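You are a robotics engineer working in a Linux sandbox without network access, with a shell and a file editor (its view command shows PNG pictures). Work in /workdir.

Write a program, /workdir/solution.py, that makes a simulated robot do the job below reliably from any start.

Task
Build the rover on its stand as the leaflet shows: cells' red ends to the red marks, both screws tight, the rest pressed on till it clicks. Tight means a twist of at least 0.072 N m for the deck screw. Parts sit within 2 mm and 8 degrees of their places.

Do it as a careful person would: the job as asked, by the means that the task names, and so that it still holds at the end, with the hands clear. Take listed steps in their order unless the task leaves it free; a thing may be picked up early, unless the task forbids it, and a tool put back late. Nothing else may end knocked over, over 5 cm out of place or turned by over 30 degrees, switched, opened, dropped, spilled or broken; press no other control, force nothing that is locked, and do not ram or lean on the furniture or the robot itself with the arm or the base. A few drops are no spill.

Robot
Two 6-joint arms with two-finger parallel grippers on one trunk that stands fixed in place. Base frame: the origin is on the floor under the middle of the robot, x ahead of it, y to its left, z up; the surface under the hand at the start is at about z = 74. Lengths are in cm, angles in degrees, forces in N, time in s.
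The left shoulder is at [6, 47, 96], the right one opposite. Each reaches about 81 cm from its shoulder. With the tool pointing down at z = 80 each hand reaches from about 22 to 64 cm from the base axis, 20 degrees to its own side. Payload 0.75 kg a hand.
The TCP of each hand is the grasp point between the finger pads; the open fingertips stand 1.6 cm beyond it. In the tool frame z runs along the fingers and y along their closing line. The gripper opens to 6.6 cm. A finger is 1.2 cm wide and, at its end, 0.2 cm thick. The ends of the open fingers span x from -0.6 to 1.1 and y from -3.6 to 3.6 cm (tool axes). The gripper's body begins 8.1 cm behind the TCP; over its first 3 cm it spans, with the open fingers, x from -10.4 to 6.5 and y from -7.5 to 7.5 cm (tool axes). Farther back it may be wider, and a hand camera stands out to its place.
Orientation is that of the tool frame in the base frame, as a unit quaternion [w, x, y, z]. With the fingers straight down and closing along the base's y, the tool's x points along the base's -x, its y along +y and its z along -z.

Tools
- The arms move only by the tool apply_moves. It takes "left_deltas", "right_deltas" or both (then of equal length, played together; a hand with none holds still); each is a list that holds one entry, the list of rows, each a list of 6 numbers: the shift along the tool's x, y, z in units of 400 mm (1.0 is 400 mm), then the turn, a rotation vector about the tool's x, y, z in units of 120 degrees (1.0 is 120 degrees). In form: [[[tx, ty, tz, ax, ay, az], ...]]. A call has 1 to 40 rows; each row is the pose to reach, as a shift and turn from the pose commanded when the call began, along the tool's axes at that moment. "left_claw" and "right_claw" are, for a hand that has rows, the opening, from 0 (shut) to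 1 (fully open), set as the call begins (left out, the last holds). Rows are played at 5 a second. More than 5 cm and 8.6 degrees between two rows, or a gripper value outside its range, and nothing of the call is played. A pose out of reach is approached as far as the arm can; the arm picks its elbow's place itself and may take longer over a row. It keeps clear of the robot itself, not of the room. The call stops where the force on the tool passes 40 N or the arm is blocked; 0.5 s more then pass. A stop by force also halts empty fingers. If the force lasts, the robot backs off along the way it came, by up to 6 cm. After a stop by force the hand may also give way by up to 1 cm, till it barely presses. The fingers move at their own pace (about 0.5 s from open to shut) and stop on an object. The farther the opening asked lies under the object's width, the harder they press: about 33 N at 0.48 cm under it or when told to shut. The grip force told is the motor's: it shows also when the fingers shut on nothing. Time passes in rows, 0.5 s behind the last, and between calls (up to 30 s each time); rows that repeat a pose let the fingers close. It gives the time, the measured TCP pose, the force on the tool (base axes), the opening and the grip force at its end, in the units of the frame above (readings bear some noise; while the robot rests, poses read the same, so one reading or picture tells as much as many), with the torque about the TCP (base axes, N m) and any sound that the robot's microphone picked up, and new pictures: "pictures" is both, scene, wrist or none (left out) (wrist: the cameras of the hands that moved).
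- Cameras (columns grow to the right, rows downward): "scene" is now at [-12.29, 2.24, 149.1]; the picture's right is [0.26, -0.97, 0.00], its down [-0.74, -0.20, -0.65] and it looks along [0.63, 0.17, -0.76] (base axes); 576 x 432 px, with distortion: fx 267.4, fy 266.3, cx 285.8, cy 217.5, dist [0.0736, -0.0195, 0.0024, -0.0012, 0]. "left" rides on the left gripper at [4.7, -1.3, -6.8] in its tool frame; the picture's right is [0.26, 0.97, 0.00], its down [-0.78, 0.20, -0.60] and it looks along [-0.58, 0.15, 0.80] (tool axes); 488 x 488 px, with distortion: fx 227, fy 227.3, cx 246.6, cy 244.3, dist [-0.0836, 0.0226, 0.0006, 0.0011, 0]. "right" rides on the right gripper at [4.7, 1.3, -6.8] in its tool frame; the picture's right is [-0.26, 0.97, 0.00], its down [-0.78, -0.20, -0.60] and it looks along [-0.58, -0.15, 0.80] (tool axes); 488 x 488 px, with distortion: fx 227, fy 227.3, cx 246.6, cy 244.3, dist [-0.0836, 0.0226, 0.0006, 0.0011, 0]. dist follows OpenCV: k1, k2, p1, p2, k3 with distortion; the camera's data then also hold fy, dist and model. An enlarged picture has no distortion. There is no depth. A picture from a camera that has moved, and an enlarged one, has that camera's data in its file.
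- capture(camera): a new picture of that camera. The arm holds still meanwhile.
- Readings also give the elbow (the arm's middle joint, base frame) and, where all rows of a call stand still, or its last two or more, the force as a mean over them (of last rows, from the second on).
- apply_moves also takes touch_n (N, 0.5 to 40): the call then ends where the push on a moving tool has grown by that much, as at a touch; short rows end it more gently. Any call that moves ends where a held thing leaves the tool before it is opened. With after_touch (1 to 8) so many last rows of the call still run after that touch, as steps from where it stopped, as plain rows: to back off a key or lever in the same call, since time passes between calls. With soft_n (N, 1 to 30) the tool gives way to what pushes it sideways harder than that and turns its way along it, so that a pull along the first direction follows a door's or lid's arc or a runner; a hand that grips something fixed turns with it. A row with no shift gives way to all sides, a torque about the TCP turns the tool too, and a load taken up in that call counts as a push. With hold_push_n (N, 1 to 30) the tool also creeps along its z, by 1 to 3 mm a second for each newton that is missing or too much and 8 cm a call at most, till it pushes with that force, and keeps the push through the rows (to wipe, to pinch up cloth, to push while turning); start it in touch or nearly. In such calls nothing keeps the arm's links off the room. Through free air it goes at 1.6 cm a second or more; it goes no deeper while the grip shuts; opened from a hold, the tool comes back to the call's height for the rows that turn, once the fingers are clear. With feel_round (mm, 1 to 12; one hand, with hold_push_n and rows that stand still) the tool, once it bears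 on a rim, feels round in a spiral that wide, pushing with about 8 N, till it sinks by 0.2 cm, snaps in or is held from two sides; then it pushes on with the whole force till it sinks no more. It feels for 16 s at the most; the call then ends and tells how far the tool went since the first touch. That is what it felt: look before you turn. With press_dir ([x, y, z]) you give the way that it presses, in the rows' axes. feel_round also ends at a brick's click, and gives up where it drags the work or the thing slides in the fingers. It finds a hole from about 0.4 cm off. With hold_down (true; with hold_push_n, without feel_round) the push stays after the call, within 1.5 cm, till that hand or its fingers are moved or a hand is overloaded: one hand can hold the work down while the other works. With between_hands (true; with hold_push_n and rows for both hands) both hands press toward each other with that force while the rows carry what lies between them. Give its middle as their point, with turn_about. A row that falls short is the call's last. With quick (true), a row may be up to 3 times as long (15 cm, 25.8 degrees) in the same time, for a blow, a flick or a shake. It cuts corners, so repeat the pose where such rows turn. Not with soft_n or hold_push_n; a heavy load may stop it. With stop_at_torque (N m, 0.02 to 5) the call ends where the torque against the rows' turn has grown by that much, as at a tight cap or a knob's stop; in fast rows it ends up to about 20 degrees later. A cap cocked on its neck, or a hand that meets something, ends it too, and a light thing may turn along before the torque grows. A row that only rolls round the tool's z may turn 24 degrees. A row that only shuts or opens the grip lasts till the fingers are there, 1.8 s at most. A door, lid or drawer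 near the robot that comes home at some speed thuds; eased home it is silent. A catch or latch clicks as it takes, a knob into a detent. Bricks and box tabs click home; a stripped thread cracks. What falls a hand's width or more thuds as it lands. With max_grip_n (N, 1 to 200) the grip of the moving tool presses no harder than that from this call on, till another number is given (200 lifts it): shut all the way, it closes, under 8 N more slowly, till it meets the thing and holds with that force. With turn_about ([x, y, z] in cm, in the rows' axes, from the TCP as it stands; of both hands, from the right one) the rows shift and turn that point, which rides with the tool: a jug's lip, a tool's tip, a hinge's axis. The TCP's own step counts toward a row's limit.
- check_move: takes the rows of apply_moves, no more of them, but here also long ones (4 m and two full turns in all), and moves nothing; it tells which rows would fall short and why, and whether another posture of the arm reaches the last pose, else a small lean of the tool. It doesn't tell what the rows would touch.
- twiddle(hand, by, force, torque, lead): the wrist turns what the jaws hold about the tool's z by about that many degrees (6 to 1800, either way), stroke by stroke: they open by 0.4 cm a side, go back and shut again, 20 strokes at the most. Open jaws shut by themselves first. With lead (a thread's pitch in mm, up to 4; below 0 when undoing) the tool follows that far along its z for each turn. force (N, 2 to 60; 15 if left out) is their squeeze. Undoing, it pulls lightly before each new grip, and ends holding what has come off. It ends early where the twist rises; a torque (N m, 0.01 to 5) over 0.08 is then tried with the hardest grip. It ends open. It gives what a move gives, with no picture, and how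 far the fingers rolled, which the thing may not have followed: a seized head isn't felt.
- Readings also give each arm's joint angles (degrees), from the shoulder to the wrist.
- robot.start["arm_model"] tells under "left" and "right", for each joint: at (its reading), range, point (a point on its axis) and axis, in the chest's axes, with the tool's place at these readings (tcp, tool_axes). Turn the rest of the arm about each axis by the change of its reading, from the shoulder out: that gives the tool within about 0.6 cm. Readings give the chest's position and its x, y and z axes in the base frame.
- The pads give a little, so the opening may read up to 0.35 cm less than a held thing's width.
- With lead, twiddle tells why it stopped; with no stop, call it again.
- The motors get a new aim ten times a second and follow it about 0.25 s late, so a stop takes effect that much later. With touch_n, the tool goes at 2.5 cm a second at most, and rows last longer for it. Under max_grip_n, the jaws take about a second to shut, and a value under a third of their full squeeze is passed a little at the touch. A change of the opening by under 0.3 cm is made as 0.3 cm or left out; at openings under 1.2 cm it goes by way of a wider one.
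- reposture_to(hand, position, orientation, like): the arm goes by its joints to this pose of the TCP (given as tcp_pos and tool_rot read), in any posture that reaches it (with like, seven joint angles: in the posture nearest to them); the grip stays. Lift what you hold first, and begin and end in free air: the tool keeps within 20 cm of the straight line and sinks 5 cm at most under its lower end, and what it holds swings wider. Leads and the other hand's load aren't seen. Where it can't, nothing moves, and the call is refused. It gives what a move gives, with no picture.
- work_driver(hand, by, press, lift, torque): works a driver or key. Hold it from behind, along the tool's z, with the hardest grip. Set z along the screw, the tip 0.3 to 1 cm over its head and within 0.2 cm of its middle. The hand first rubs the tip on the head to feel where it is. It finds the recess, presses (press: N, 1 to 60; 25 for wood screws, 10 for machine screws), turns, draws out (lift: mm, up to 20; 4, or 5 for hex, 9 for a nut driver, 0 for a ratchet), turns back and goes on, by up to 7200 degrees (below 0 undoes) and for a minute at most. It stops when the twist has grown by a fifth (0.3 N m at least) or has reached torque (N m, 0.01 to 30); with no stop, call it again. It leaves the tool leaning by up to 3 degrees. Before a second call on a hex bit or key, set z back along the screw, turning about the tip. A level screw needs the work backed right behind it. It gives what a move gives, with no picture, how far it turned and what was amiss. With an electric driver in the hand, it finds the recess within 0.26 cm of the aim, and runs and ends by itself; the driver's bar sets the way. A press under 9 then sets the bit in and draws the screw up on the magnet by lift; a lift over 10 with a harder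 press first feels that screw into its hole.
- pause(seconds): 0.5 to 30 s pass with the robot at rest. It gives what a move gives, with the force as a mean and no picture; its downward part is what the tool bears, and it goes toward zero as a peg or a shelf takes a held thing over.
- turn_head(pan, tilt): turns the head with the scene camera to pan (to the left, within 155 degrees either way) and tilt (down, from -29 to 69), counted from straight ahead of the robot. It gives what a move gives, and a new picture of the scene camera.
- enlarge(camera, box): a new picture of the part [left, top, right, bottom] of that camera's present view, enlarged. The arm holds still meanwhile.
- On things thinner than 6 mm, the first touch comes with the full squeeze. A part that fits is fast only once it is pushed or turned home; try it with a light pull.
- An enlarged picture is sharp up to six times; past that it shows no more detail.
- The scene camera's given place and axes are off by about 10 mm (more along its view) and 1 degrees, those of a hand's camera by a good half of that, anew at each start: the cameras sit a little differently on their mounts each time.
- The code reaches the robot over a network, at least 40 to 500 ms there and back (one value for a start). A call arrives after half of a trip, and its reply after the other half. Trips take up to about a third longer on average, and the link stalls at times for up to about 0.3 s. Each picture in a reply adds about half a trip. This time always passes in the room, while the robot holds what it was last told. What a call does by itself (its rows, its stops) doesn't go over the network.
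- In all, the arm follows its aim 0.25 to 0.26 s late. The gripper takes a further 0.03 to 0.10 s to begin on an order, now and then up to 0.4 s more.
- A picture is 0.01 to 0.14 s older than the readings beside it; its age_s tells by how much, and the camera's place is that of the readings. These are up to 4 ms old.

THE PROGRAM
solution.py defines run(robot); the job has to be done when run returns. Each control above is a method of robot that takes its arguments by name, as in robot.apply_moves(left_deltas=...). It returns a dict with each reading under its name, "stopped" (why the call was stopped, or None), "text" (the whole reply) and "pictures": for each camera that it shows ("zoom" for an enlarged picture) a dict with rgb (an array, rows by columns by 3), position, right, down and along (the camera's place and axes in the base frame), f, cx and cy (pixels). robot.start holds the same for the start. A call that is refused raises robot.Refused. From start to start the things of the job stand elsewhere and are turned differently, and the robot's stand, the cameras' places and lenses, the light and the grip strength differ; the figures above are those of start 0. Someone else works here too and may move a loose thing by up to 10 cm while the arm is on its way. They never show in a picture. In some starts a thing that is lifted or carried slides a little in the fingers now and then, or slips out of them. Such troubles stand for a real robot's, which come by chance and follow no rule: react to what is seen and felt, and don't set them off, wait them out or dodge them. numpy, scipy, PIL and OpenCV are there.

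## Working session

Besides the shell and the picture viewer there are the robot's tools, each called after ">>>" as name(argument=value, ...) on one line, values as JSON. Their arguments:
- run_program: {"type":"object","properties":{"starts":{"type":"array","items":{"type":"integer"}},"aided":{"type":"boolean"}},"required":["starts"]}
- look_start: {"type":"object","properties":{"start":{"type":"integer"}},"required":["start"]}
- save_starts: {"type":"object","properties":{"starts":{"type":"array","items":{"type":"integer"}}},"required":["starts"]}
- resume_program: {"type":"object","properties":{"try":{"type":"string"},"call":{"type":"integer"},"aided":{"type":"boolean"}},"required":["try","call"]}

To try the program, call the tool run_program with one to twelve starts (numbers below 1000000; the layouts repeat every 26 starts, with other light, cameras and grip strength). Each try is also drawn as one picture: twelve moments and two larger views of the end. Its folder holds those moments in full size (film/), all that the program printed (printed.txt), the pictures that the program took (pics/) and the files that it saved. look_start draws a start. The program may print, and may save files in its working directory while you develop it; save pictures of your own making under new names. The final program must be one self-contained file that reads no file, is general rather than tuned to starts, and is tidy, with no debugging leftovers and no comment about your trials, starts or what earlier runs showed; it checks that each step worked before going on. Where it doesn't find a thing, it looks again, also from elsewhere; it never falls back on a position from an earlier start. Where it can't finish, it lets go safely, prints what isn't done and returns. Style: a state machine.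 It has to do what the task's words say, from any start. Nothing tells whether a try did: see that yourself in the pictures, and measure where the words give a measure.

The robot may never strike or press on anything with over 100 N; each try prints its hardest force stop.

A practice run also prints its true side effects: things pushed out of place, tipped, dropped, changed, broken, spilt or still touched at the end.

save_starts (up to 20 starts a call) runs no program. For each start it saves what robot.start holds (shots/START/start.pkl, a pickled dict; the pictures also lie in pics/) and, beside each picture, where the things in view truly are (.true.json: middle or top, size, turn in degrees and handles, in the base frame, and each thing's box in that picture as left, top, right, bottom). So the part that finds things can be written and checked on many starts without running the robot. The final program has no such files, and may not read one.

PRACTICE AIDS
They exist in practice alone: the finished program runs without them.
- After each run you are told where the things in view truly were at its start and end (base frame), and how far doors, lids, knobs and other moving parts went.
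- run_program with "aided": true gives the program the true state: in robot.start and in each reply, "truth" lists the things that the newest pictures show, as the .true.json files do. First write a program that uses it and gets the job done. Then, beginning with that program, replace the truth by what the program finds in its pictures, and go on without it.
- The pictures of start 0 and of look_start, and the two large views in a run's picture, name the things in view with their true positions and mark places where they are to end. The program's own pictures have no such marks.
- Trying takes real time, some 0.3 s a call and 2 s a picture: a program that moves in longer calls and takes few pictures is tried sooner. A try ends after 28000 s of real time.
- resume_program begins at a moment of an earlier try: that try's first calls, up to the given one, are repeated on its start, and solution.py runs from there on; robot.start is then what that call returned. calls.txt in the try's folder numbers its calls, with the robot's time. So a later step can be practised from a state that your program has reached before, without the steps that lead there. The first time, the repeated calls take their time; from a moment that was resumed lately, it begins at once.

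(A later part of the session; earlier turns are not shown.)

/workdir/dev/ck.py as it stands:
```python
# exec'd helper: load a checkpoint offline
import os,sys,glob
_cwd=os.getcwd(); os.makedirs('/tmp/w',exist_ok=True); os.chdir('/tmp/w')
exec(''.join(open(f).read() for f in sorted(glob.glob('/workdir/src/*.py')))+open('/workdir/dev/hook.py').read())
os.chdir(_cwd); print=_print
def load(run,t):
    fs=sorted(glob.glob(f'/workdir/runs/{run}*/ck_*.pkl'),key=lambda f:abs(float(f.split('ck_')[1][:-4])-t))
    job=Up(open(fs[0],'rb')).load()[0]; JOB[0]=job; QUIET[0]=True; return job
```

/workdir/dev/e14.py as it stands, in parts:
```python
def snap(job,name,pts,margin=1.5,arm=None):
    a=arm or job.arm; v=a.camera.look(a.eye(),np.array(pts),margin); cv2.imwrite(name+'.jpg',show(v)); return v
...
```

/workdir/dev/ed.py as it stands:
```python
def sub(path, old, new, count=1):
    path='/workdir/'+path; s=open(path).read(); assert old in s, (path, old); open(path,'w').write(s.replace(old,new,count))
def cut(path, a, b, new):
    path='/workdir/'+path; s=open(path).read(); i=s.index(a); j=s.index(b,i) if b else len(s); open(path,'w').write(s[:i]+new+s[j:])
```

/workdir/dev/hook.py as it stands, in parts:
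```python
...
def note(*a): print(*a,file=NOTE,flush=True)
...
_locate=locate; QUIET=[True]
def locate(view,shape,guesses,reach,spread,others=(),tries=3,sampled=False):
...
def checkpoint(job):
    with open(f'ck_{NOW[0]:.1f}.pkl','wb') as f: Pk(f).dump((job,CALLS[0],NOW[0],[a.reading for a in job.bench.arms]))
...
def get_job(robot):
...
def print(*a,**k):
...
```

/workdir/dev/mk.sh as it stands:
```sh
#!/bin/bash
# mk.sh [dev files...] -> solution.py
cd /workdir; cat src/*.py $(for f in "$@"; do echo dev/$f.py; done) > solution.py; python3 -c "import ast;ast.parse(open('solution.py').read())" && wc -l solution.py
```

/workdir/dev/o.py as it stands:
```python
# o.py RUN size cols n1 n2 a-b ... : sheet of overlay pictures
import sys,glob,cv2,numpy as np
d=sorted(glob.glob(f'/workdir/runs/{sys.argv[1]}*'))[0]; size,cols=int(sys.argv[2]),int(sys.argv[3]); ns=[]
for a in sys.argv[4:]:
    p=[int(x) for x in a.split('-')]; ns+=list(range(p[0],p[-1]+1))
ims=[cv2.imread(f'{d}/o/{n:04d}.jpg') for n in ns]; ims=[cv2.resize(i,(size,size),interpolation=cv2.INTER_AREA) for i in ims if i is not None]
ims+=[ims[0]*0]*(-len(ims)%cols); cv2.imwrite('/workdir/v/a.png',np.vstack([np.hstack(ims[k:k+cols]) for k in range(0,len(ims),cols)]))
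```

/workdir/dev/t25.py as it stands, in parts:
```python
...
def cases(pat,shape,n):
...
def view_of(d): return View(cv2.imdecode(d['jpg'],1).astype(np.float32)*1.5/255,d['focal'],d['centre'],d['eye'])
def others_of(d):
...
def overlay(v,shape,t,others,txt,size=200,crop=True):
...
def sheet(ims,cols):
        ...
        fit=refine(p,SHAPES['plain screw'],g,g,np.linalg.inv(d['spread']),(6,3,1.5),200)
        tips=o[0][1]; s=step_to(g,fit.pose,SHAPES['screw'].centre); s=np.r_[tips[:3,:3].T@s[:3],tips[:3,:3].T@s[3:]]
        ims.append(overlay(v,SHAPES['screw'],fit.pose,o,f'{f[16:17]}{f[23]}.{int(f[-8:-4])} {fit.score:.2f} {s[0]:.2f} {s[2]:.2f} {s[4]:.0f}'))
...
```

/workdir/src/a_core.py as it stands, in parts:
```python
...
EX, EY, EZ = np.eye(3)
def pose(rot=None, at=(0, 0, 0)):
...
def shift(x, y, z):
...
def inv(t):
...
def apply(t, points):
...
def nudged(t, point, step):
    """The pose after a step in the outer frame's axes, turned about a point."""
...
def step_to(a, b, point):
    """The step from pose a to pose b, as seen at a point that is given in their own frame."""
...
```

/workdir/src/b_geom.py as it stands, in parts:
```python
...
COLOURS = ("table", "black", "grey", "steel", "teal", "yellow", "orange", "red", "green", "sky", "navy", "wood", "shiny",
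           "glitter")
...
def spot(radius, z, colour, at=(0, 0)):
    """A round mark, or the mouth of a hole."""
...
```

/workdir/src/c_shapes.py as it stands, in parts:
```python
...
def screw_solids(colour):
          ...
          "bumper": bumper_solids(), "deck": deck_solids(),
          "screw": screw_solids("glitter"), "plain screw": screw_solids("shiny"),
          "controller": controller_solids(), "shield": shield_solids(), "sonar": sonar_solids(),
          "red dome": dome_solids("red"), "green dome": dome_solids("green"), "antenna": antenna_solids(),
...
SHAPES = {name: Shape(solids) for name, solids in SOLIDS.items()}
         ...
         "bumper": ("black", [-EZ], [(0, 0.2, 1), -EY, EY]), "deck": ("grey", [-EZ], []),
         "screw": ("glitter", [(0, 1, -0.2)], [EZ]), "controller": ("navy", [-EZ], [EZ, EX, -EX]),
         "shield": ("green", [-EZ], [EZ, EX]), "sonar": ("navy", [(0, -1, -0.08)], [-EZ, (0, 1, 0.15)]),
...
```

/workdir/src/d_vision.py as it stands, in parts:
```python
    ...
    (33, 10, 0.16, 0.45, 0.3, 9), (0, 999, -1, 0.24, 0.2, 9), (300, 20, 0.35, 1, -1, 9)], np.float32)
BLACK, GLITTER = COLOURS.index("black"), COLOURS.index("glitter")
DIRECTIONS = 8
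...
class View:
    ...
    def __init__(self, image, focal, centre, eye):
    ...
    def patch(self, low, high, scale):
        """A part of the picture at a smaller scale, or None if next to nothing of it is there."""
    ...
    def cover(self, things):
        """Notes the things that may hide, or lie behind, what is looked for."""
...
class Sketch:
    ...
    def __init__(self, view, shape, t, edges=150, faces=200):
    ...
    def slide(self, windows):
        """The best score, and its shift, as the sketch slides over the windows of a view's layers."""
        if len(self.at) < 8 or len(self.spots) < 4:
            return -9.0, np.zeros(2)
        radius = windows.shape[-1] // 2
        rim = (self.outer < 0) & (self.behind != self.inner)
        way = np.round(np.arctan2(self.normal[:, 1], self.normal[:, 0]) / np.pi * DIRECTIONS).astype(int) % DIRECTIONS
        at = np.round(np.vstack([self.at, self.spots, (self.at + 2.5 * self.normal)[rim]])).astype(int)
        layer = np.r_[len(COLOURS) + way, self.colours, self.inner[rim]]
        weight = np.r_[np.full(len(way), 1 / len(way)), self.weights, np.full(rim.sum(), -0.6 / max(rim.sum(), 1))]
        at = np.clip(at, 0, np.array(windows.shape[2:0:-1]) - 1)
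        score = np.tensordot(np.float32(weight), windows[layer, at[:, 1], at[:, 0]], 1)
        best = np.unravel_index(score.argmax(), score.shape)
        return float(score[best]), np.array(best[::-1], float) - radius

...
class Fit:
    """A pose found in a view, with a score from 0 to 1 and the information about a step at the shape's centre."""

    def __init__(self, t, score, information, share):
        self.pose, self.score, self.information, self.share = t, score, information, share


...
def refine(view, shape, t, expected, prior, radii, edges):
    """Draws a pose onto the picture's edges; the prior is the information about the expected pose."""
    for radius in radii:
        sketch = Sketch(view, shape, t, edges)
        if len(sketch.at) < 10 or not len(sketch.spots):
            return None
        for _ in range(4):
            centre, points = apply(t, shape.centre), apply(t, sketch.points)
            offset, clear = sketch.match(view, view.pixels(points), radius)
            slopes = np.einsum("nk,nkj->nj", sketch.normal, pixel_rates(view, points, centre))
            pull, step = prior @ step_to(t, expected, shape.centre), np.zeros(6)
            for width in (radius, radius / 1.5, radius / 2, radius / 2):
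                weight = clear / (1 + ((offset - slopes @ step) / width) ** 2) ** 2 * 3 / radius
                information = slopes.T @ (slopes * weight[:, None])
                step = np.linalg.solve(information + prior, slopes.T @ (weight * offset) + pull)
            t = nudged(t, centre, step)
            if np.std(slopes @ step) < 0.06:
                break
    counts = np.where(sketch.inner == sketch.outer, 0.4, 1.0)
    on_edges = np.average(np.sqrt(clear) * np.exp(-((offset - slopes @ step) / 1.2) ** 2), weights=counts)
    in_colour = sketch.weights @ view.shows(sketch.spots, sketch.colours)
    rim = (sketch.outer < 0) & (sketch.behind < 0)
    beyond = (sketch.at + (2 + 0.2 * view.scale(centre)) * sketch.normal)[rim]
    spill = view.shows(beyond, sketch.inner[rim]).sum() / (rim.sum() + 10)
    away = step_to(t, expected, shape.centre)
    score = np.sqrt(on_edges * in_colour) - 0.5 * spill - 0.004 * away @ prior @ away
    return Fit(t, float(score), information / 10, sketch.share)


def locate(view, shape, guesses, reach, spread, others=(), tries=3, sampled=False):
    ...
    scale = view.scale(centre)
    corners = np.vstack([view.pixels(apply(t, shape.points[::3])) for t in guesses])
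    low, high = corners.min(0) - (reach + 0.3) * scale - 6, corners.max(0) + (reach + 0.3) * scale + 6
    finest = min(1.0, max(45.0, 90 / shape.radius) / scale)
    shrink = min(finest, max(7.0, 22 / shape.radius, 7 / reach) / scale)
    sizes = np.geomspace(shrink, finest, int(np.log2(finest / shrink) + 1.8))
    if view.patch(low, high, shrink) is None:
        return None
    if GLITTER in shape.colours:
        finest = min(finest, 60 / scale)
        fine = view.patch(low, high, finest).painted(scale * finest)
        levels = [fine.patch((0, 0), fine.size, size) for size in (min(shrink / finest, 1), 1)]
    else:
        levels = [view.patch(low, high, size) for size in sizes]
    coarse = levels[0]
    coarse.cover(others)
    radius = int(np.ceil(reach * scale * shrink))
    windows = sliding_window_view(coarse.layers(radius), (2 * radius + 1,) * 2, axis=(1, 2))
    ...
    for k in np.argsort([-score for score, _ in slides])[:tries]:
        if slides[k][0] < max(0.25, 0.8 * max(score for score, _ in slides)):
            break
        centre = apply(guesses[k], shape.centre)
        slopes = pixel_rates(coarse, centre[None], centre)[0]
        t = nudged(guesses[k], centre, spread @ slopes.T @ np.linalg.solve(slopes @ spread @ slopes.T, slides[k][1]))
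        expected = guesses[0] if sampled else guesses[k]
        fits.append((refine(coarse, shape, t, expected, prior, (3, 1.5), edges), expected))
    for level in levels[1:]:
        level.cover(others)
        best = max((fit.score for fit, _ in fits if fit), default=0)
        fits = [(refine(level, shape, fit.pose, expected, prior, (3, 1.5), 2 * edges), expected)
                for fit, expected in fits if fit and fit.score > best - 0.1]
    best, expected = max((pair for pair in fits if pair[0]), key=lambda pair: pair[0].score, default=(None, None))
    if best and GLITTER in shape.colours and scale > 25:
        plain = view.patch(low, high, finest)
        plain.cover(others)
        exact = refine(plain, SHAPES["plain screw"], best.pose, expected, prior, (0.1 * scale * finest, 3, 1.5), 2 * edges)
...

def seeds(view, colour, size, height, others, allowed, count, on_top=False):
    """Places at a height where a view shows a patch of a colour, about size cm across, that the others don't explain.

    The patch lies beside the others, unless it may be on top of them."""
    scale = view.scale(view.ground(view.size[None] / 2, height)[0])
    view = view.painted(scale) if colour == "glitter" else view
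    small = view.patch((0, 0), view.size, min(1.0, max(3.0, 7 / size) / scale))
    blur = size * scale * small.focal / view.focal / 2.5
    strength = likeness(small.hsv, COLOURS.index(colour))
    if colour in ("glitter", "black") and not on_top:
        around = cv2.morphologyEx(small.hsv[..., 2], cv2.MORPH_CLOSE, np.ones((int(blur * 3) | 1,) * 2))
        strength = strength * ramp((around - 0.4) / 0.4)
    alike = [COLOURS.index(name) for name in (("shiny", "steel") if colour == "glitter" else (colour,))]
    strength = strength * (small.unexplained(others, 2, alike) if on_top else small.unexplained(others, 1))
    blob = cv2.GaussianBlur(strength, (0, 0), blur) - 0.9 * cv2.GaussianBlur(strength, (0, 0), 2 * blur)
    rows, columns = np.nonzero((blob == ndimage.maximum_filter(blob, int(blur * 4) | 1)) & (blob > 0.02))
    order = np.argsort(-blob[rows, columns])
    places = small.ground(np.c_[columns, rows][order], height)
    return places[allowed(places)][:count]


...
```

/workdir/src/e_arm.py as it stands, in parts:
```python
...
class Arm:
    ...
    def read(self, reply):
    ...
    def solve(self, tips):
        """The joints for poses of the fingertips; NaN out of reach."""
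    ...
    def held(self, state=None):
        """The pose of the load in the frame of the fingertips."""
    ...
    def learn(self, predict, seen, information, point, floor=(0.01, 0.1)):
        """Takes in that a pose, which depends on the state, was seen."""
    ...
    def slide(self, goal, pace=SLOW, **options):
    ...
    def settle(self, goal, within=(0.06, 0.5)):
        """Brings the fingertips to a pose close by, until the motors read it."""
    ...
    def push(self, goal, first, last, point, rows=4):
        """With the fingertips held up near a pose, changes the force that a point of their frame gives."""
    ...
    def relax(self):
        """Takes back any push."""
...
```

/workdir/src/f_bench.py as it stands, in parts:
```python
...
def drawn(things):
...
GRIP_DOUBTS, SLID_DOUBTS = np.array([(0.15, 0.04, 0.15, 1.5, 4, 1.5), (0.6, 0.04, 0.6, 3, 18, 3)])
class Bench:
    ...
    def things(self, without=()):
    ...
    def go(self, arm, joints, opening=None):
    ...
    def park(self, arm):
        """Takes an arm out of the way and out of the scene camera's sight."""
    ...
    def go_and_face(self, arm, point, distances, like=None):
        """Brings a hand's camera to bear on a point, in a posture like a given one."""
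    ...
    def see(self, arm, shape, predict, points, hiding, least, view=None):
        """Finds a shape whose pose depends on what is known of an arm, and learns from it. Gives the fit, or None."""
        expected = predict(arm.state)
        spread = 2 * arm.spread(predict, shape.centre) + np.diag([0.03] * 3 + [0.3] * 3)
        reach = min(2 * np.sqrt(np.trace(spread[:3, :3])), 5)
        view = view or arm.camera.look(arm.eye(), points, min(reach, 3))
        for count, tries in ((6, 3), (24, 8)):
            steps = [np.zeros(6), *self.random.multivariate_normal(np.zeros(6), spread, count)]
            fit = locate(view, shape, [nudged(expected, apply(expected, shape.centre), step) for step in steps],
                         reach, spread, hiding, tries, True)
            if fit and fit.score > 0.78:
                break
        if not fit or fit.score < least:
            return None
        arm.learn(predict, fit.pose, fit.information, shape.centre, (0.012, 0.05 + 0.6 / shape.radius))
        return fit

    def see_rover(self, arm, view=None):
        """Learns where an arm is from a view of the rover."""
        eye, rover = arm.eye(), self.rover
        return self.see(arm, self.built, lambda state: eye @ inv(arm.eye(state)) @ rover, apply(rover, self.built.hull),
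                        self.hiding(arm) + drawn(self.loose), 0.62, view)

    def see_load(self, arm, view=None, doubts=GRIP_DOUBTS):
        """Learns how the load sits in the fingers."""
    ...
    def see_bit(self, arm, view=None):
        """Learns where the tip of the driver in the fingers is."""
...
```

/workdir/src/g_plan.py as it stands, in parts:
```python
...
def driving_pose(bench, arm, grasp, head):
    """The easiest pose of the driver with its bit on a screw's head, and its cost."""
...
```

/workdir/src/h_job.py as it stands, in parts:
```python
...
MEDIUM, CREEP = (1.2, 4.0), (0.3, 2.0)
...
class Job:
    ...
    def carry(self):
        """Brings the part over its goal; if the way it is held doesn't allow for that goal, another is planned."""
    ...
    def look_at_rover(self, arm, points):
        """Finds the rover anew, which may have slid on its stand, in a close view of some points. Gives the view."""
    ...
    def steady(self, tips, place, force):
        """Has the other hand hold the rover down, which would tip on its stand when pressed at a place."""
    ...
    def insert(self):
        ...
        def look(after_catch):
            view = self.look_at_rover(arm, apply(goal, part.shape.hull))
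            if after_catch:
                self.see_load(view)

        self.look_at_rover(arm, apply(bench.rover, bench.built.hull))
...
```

View /workdir/v/a.png

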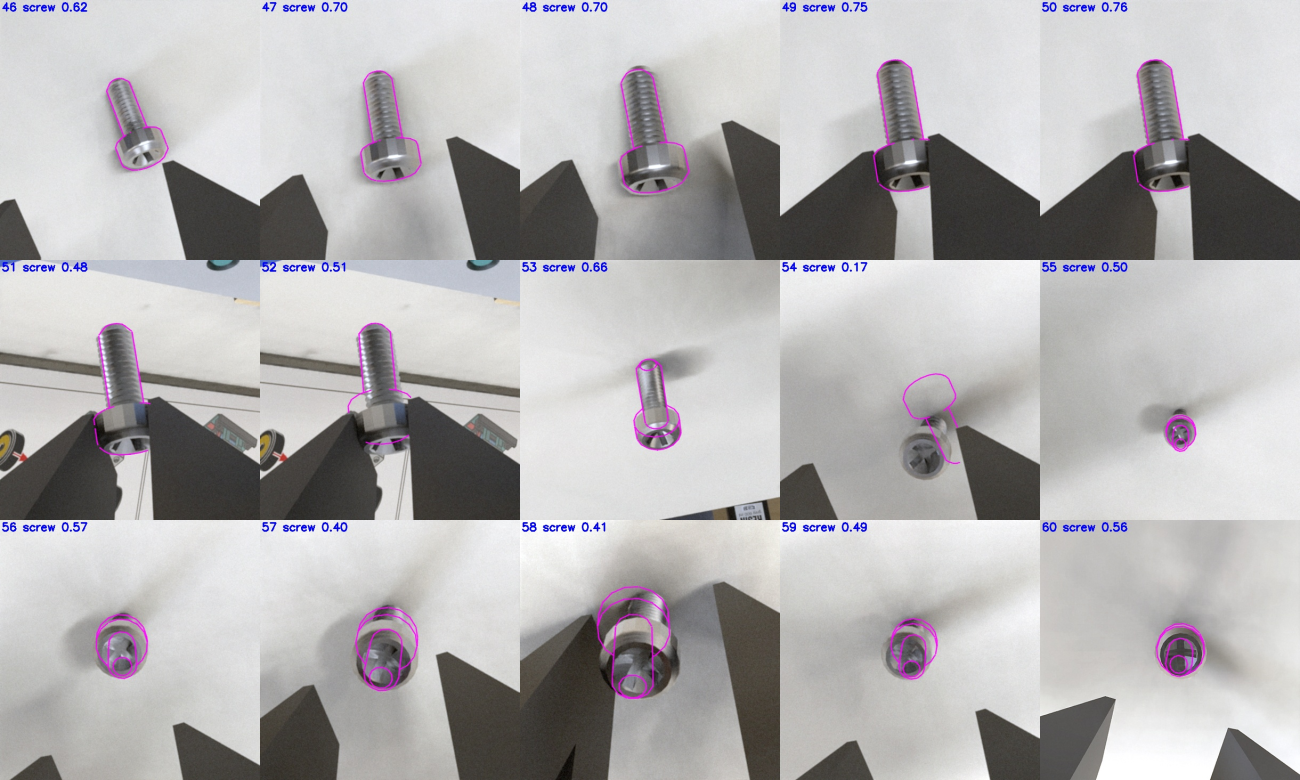

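```bash
cd /workdir && sed -i 's/^        tips=o\[0\]\[1\]/        if not fit: continue\n        tips=o[0][1]/' dev/t25.py && python3 dev/t25.py
```

```text
26
```

View /workdir/v/a.png

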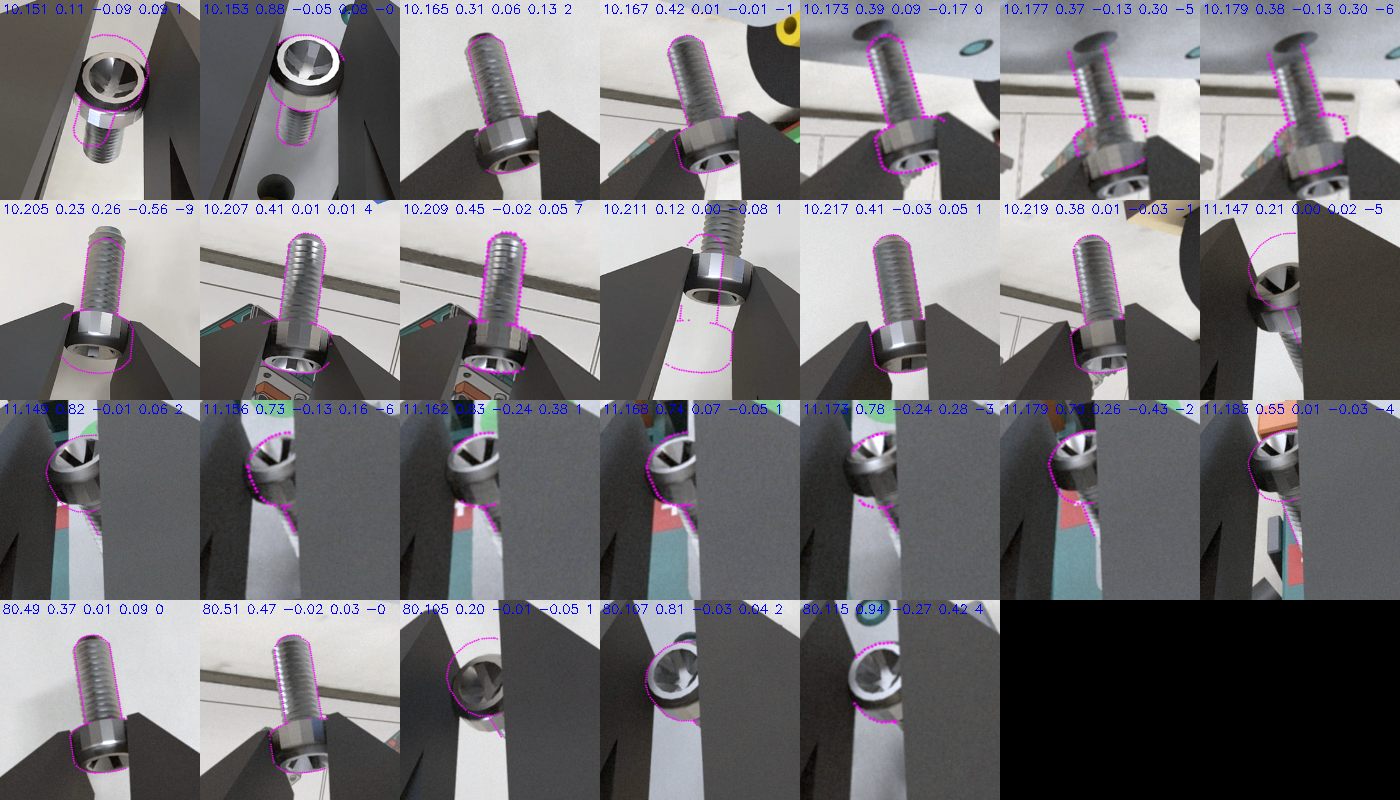

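```bash
cd /workdir && cat > /tmp/e.py <<'EOF'
exec(open('/workdir/dev/ed.py').read())
C='src/c_shapes.py'
sub(C,'''"plain screw": screw_solids("shiny"),
''','''
          "plain screw": screw_solids("shiny") + spot(0.37, 0.41, "table") + spot(0.3, 0.413, "grey"),
''')
sub(C,'''"screw": screw_solids("glitter"), \n''','''"screw": screw_solids("glitter"),\n''')
sub(C,'''[(0, 1, -0.2)], [EZ])''','''[(0, 1, -0.2)], [EZ, -EZ])''')
D='src/d_vision.py'
sub(D,'''    def __init__(self, t, score, information, share):
        self.pose, self.score, self.information, self.share = t, score, information, share
''','''    def __init__(self, t, score, on_edges, information, share):
        self.pose, self.score, self.on_edges, self.information, self.share = t, score, on_edges, information, share
''')
sub(D,'''- 0.004 * away @ prior @ away
    return Fit(t, float(score), information / 10, sketch.share)''','''- 0.006 * away @ prior @ away
    return Fit(t, float(score), on_edges, information / 10, sketch.share)''')
cut(D,'''    for level in levels[1:]:
        level.cover(others)''','def seeds(','''    if sampled:
        fits.append((refine(coarse, shape, guesses[0], guesses[0], prior, (1.5,), edges), guesses[0]))
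    for level in levels[1:]:
        level.cover(others)
        best = max((fit.score for fit, _ in fits if fit), default=0)
        fits = [(refine(level, shape, fit.pose, expected, prior, (3, 1.5), 2 * edges), expected)
                for fit, expected in fits if fit and fit.score > best - 0.1 - 0.1 * glitters]
    fits = [(fit, expected) for fit, expected in fits if fit]
    if glitters and scale > 25:
        plain = view.patch(low, high, finest)
        plain.cover(others)
        for fit, expected in fits:
            exact = refine(plain, SHAPES["plain screw"], fit.pose, expected, prior, (0.1 * scale * finest, 3, 1.5), 2 * edges)
            if exact:
                fit.pose, fit.information, fit.score = exact.pose, exact.information, fit.score + exact.on_edges - 0.7
    return max((fit for fit, _ in fits), key=lambda fit: fit.score, default=None)


''')
sub(D,'''    if GLITTER in shape.colours:
        finest''','''    if glitters := GLITTER in shape.colours:
        finest''')
EOF
python3 /tmp/e.py; grep -n "plain screw" src/c_shapes.py; cat > dev/t26.py <<'EOF'
__name__='x'
exec(open('/workdir/dev/t25.py').read())
ims=[]; rnd=np.random.default_rng(0)
for f,d in cases('02[128]*','screw',(7,)):
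    v=view_of(d); o=others_of(d); g=d['guesses'][0]; S=SHAPES['screw']
    gs=[g]+[nudged(g,apply(g,S.centre),s) for s in rnd.multivariate_normal(np.zeros(6),d['spread'],24)]
    fit=_locate(v,S,gs,d['reach'],d['spread'],o,8,True)
    if not fit: continue
    tips=o[0][1]; s=step_to(g,fit.pose,S.centre); s=np.r_[tips[:3,:3].T@s[:3],tips[:3,:3].T@s[3:]]
    ims.append(overlay(v,SHAPES['plain screw'],fit.pose,o,f'{f[16:17]}{f[23]}.{int(f[-8:-4])} {fit.score:.2f} {s[0]:.2f} {s[2]:.2f} {s[4]:.0f}'))
print(len(ims)); sheet(ims[:42],7)
EOF
python3 dev/t26.py
```

```text
160:          "plain screw": screw_solids("shiny") + spot(0.37, 0.41, "table") + spot(0.3, 0.413, "grey"),
26
```

View /workdir/v/a.png

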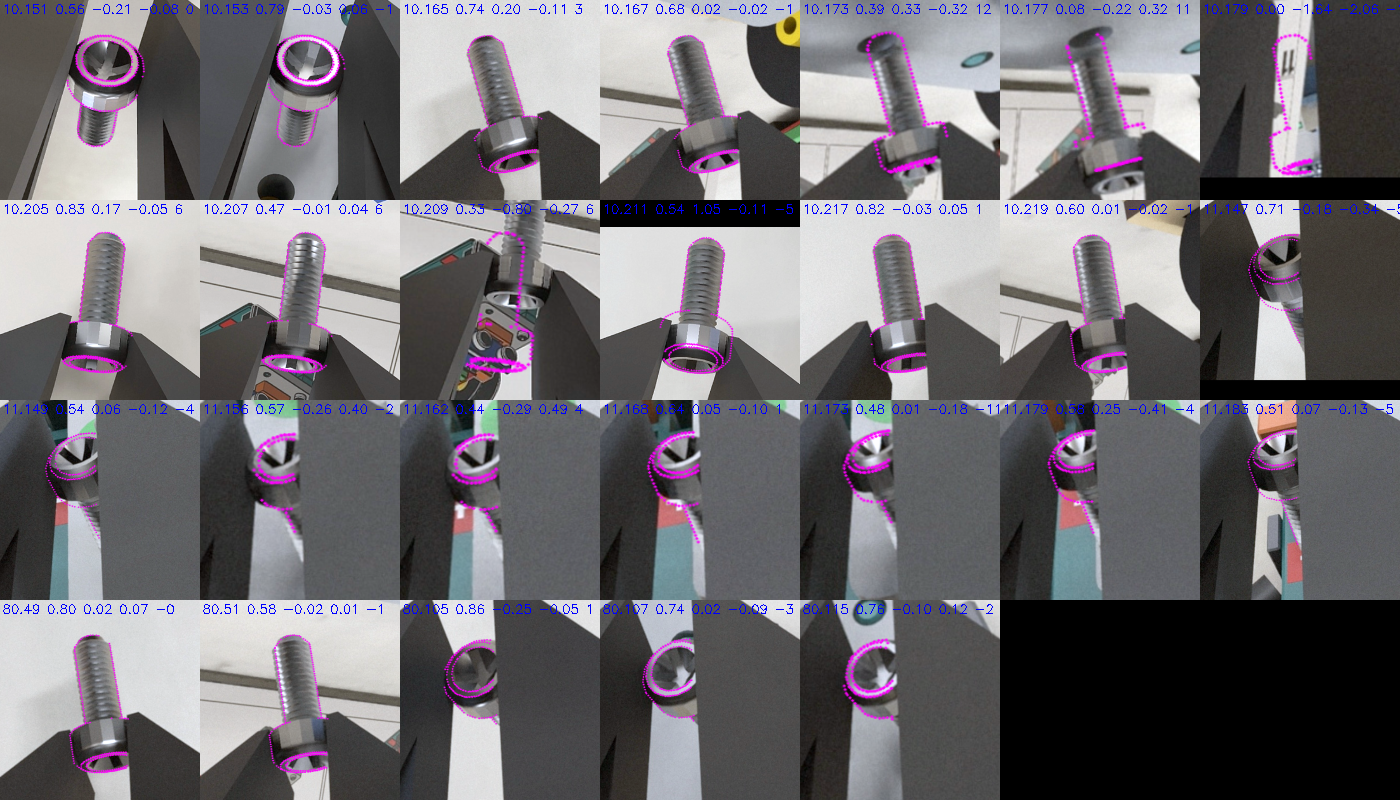

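```bash
cd /workdir && cat > /tmp/e.py <<'EOF'
exec(open('/workdir/dev/ed.py').read())
D='src/d_vision.py'
sub(D,'''    rim = (sketch.outer < 0) & (sketch.behind < 0)
''','''    rim = (sketch.outer < 0) & (sketch.behind < 0) & (sketch.inner != SHINY)
''')
sub(D,'''        rim = (self.outer < 0) & (self.behind != self.inner)
''','''        rim = (self.outer < 0) & (self.behind != self.inner) & (self.inner != SHINY)
''')
sub(D,'''BLACK, GLITTER = COLOURS.index("black"), COLOURS.index("glitter")''','''BLACK, SHINY, GLITTER = map(COLOURS.index, ("black", "shiny", "glitter"))''')
EOF
python3 /tmp/e.py; sed -i "s/S=SHAPES\['screw'\]/S=SHAPES['plain screw']/" dev/t26.py; python3 dev/t26.py
```

```text
28
```

View /workdir/v/a.png

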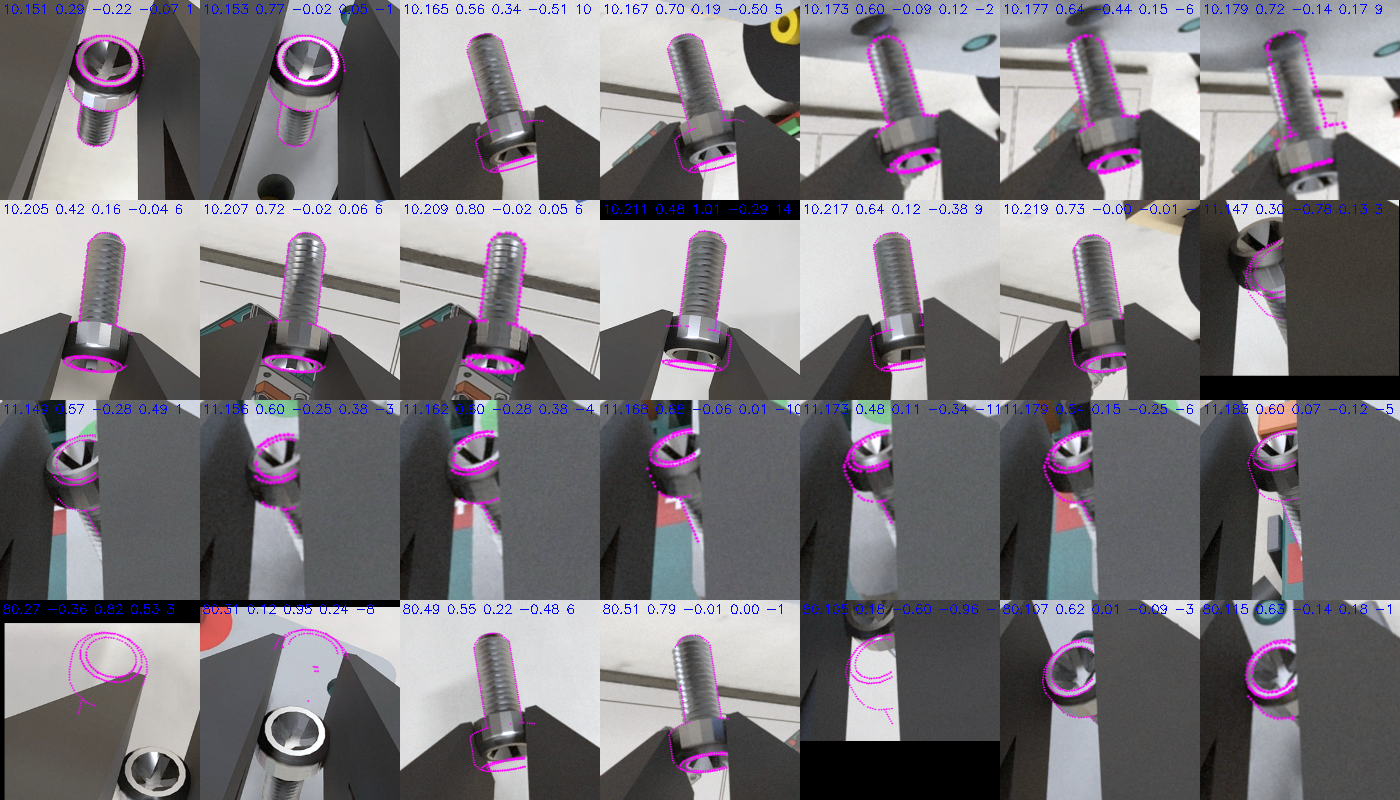

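```bash
cd /workdir && cat > /tmp/e.py <<'EOF'
exec(open('/workdir/dev/ed.py').read())
F='src/f_bench.py'
cut(F,'''        for count, tries in ((6, 3), (24, 8)):''','    def see_rover(','''        fit = None
        for count, tries in ((6, 3), (24, 8)):
            steps = [np.zeros(6), *self.random.multivariate_normal(np.zeros(6), spread, count)]
            found = locate(view, shape, [nudged(expected, apply(expected, shape.centre), step) for step in steps],
                           reach, spread, hiding, tries, True)
            fit = max(filter(None, (fit, found)), key=lambda some: some.score, default=None)
            if fit and fit.score > 0.78:
                break
        if not fit or fit.score < least:
            return None
        sight = np.r_[apply(fit.pose, shape.centre) - view.eye[:3, 3], 0, 0, 0] * 0.025 / shape.radius
        noise = np.linalg.inv(fit.information + 1e-4 * np.eye(6)) + np.outer(sight, sight)
        arm.learn(predict, fit.pose, np.linalg.inv(noise), shape.centre, (0.012, 0.08 + 2.5 / shape.radius ** 2))
        return fit

''')
sub('src/h_job.py','''                self.see_load(view)
''','''                self.see_load(view if part.shape.radius > 2 else None)
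''')
EOF
python3 /tmp/e.py; cat > dev/e16.py <<'EOF'
def F(a): return a.force.round()
def run(robot):
    job,_=get_job(robot); b=job.bench; QUIET[0]=False; arm=job.arm; R=b.rover
    screw=job.slack_screws[0]; head=apply(screw.pose,(0,0,0.41))
    def tip(): return (arm.tips()@arm.held())[:3,3]
    def rel(): return R[:3,:3].T@(tip()-head)
    b.see_load(arm); b.see_bit(arm)
    goal=driving_pose(b,arm,inv(arm.held()),head)[0]
    b.go(arm,arm.solve(shift(0,0,2)@goal@inv(arm.held())))
    b.see_load(arm); job.look_at_rover(arm,[head]); b.see_bit(arm); note('rel',rel(),F(arm))
    other=b.other(arm)
    b.go_and_face(other,head+1*EZ,(8,12)); job.look_at_rover(other,apply(R,b.built.hull))
    def stereo():
        eye=other.eye(); d=arm.tips()@arm.held()
        v=other.camera.look(eye,np.array([head,d[:3,3],apply(d,(0,0,4))]),1.5)
        f=locate(v,SHAPES['bit'],[d],1.0,(.4,.4,.4,1,1,.1),drawn(b.things([b.driver])))
        note('side',f and R[:3,:3].T@(f.pose[:3,3]-d[:3,3]),'eye',R[:3,:3].T@(eye[:3,3]-head))
        if f:
            inf=f.information.copy(); inf[5]=inf[:,5]=0
            arm.learn(lambda s:arm.tips(None,s)@arm.held(s),f.pose,inf,SHAPES['bit'].centre,(0.03,0.5))
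    arm.carry(arm.load,arm.held(),GRIP_DOUBTS); b.see_bit(arm); stereo(); b.see_bit(arm); note('rel',rel())
    arm.settle(shift(0,0,0.5)@goal@inv(arm.held()),(0.04,0.5)); job.look_at_rover(arm,[head]); b.see_bit(arm); stereo(); note('rel',rel())
    snap(job,'s0',[head],1.2,other); snap(job,'o0',[head],1.2)
    b.park(other)
    job.steady(goal@inv(arm.held()),head,14)
    job.look_at_rover(arm,[head]); b.see_bit(arm)
    arm.settle(shift(0,0,0.3)@goal@inv(arm.held()),(0.04,0.5)); note('rel',rel(),F(arm))
    checkpoint(job)
    t=shift(0,0,-0.2)@goal@inv(arm.held()); arm.slide(t,CREEP,free=False); note('down',rel(),F(arm)); snap(job,'o1',[head],1.2)
    pt=arm.held()[:3,3]; last=0
    for k,f in enumerate((4,8,12,12,12,12,16,16,16,16)):
        t=shift(0,0,min(rel()[2],0)-0.0)@goal@inv(arm.held())
        arm.push(t,-last*EZ,-f*EZ,pt); last=f; note('push',f,NOW[0],rel(),F(arm),arm.heard); snap(job,f'p{k}',[head],1.2)
    arm.relax(); arm.slide(shift(0,0,1.5)@arm.tips()); snap(job,'o2',[head],1.2); b.see_load(arm); b.see_bit(arm)
EOF
dev/mk.sh hook e16
```

```text
2626 solution.py
```

>>> resume_program(try="028_start0", call=725)

```text
start 0: the program crashed; ended at 1490 s after 6 calls; force stops 0; side effects: rover tools power is still touched; picture: runs/029_start0/film.png
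truly, at the start (base frame, cm): gear motor middle [32.2, 27.4, 75.1], turned -171.0 degrees; gear motor middle [39.6, 2.3, 75.1], turned 159.0 degrees; battery cell middle [41.0, 26.0, 74.9], turned -168.0 degrees; battery cell middle [50.4, 44.7, 74.9], turned 89.0 degrees; rover deck middle [43.3, -8.3, 76.0], turned -85.0 degrees; motor clip middle [28.3, 0.4, 74.6], turned 22.0 degrees; motor clip middle [51.9, 8.1, 74.6], turned -146.0 degrees; front bumper middle [44.9, 46.8, 74.8], turned -106.0 degrees; deck screw middle [22.5, -2.2, 74.3], turned -131.0 degrees; deck screw middle [28.7, -6.8, 74.3], turned -122.0 degrees; rover controller middle [44.0, 36.2, 74.8], turned -58.0 degrees; motor shield middle [61.7, 41.8, 74.9], turned -172.0 degrees; sonar sensor middle [51.5, 15.6, 74.7], turned 140.0 degrees; lamp dome middle [52.3, -22.1, 74.6], turned 103.0 degrees; lamp dome middle [56.0, -12.6, 74.6], turned 141.0 degrees; rover antenna middle [36.9, 51.7, 74.8], turned -56.0 degrees
truly, at the end (base frame, cm): battery cell middle [33.3, 14.0, 77.7], turned -90.0 degrees; battery cell middle [36.4, 14.0, 77.7], turned 90.0 degrees; rover deck middle [37.7, 14.0, 80.8], turned -90.0 degrees; motor clip middle [39.6, 17.6, 78.2], turned 90.0 degrees; front bumper middle [30.6, 14.0, 77.6], turned -90.0 degrees; deck screw middle [44.1, 12.9, 80.8], turned 81.0 degrees; deck screw middle [31.2, 15.8, 80.8], turned 82.0 degrees; rover controller middle [51.9, 37.5, 74.8], turned -67.0 degrees; motor shield middle [61.7, 41.8, 74.9], turned -172.0 degrees; sonar sensor middle [51.5, 15.6, 74.7], turned 140.0 degrees; lamp dome middle [52.3, -22.1, 74.6], turned 103.0 degrees; rover antenna middle [36.9, 51.7, 74.8], turned -56.0 degrees; rover wheel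 middle [50.0, 26.0, 77.0], turned -176.0 degrees; rover wheel middle [50.4, 0.8, 77.0], turned -156.0 degrees; way bar (green end pushed in: it drives in; red: o middle [31.0, 15.7, 93.6], slid to 0.5 (shut -0.5, open 0.5); electric cross screwdriver middle [31.4, 16.0, 98.6], turned -58.0 degrees
truly, parts that move: way bar (green end pushed in: it drives in; red: o slides from -5 (shut) to 5 (open) mm: 5 at the start, 5 to 5 on the way, 5 at the end; electric cross screwdriver shaft turns from 0 (shut) to 360 (open) degrees: -0 at the start, -55.3 to -0 on the way, -55.3 at the end
Traceback (most recent call last):
  File "solution.py", line 2602, in run
    b.see_load(arm); job.look_at_rover(arm,[head]); b.see_bit(arm); note('rel',rel(),F(arm))
                     ~~~~~~~~~~~~~~~~~^^^^^^^^^^^^
  File "solution.py", line 2283, in look_at_rover
    raise Trouble("the rover can't be made out")
<run_path>.Trouble: the rover can't be made out
```

```bash
cd /workdir && P=1 dev/n.sh 029 | cut -c1-1500; python3 dev/o.py 029 330 4 1-12
```

```text
resumed /workdir/runs/028_start0/ck_1480.5.pkl 1480.5 [([-.18, -.06, -.07]), array([-.02, .01, -.02])]; #1 driver .84 sh1.00 [-.04 -.01 .04 -.09 .04 -.29] n7 r0.9 .2s; #2 bit .64 sh0.13 [.04 .01 -.2 .15 .01 .01] n7 r0.8 .1s; #3 bit .36 sh0.13 [.04 .01 -.19 .12 -0 .02] n25 r0.8 .1s; #4 driver .85 sh1.00 [.03 .02 .01 1.23 -1.07 .06] n7 r1.0 .2s; #5 built .59 sh0.22 [-.08 .01 -.04 .36 .51 -.01] n7 r0.8 .5s; #6 built .57 sh0.22 [-.08 .01 -.04 .3 .51 -.02] n25 r0.8 1.1s; #7 built .54 sh0.26 [-.03 -.02 -.06 .84 -.49 -.02] n7 r0.8 .3s; #8 built .55 sh0.26 [-.03 -.04 -.07 .29 -.45 -.05] n25 r0.8 .6s;[ WARN:0@0.022] global loadsave.cpp:275 findDecoder imread_('/workdir/runs/029_start0/o/0009.jpg'): can't open/read file: check file path/integrity
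[ WARN:0@0.022] global loadsave.cpp:275 findDecoder imread_('/workdir/runs/029_start0/o/0010.jpg'): can't open/read file: check file path/integrity
[ WARN:0@0.022] global loadsave.cpp:275 findDecoder imread_('/workdir/runs/029_start0/o/0011.jpg'): can't open/read file: check file path/integrity
[ WARN:0@0.022] global loadsave.cpp:275 findDecoder imread_('/workdir/runs/029_start0/o/0012.jpg'): can't open/read file: check file path/integrity
```

View /workdir/v/a.png

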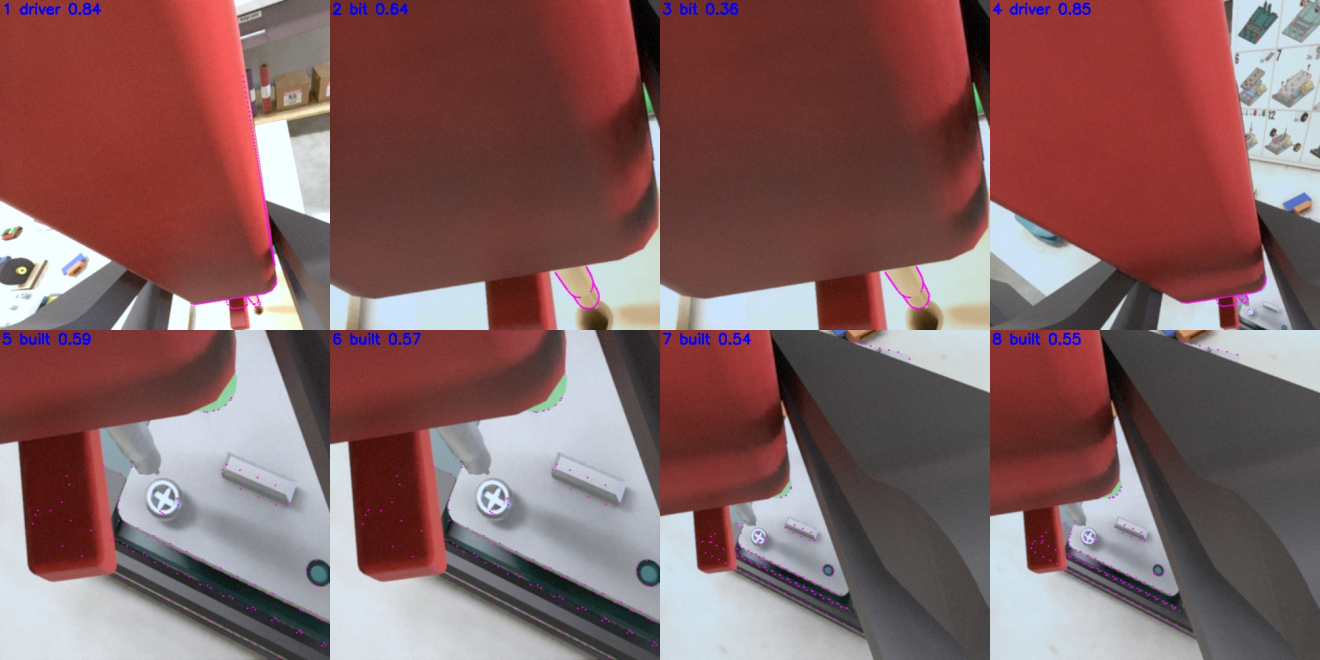

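```bash
cd /workdir && ls shots | tr '\n' ' '; python3 - <<'EOF'
import json,glob,re
for d in sorted(glob.glob('/workdir/shots/*'),key=lambda s:int(s.split('/')[-1])):
    out=[]
    for f in glob.glob(d+'/pics/*.true.json')+glob.glob(d+'/*.true.json'):
        t=json.load(open(f)); t=t if isinstance(t,list) else t.get('things',t)
        for x in t:
            s=json.dumps(x)
            if 'way bar' in s or 'screwdriver' in s: out.append(s[:230])
    print(d.split('/')[-1],len(out),out[:2] if d.endswith(('/1','/2')) else [re.findall(r'"(?:slid|turn)[^:]*: [^,]*',o) for o in out[:2]])
EOF
grep -h "way bar" runs/*/result*.txt 2>/dev/null | head -3; ls runs/028_start0 | grep -v ck_
```

```text
0 1 10 11 12 2 3 4 5 6 7 8 9 0 0 []
1 0 []
2 0 []
3 0 []
4 0 []
5 0 []
6 0 []
7 0 []
8 0 []
9 0 []
10 0 []
11 0 []
12 0 []
calls.txt
film
film.png
notes.txt
o
pics
printed.txt
solution.py
torque.txt
```

```bash
cd /workdir && P=1 dev/n.sh 028 take_driver | cut -c1-900; python3 dev/o.py 028 400 3 $(grep -A8 '^take_driver' runs/028_start0/notes.txt | grep -o '#[0-9]*' | tr -d '#' | head -6)
```

```text
take_driver t1446 controller; #119 driver .89 sh1.00 [.63 .18 .49 -1.16 -.2 179.55] n37 r2.5 .2s; #120 holder .88 sh0.28 [-.18 .04 .45 -1.1 -2.16 -.24] n1 r1.0 .1s; #121 driver .86 sh0.93 [-.07 -0 -.03 .1 .38 .39] n1 r1.0 .1s; #122 holder .85 sh0.63 [-.06 .11 -.18 .14 -.27 .05] n1 r1.0 .1s; #123 driver .85 sh0.94 [.01 -.01 .03 .17 -.3 -.33] n1 r1.0 .1s; #124 holder .86 sh0.55 [-0 -.04 -.12 .01 -.18 .01] n1 r1.0 .1s;CK725;drive t1480 controller;finish t1480 controller;
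```

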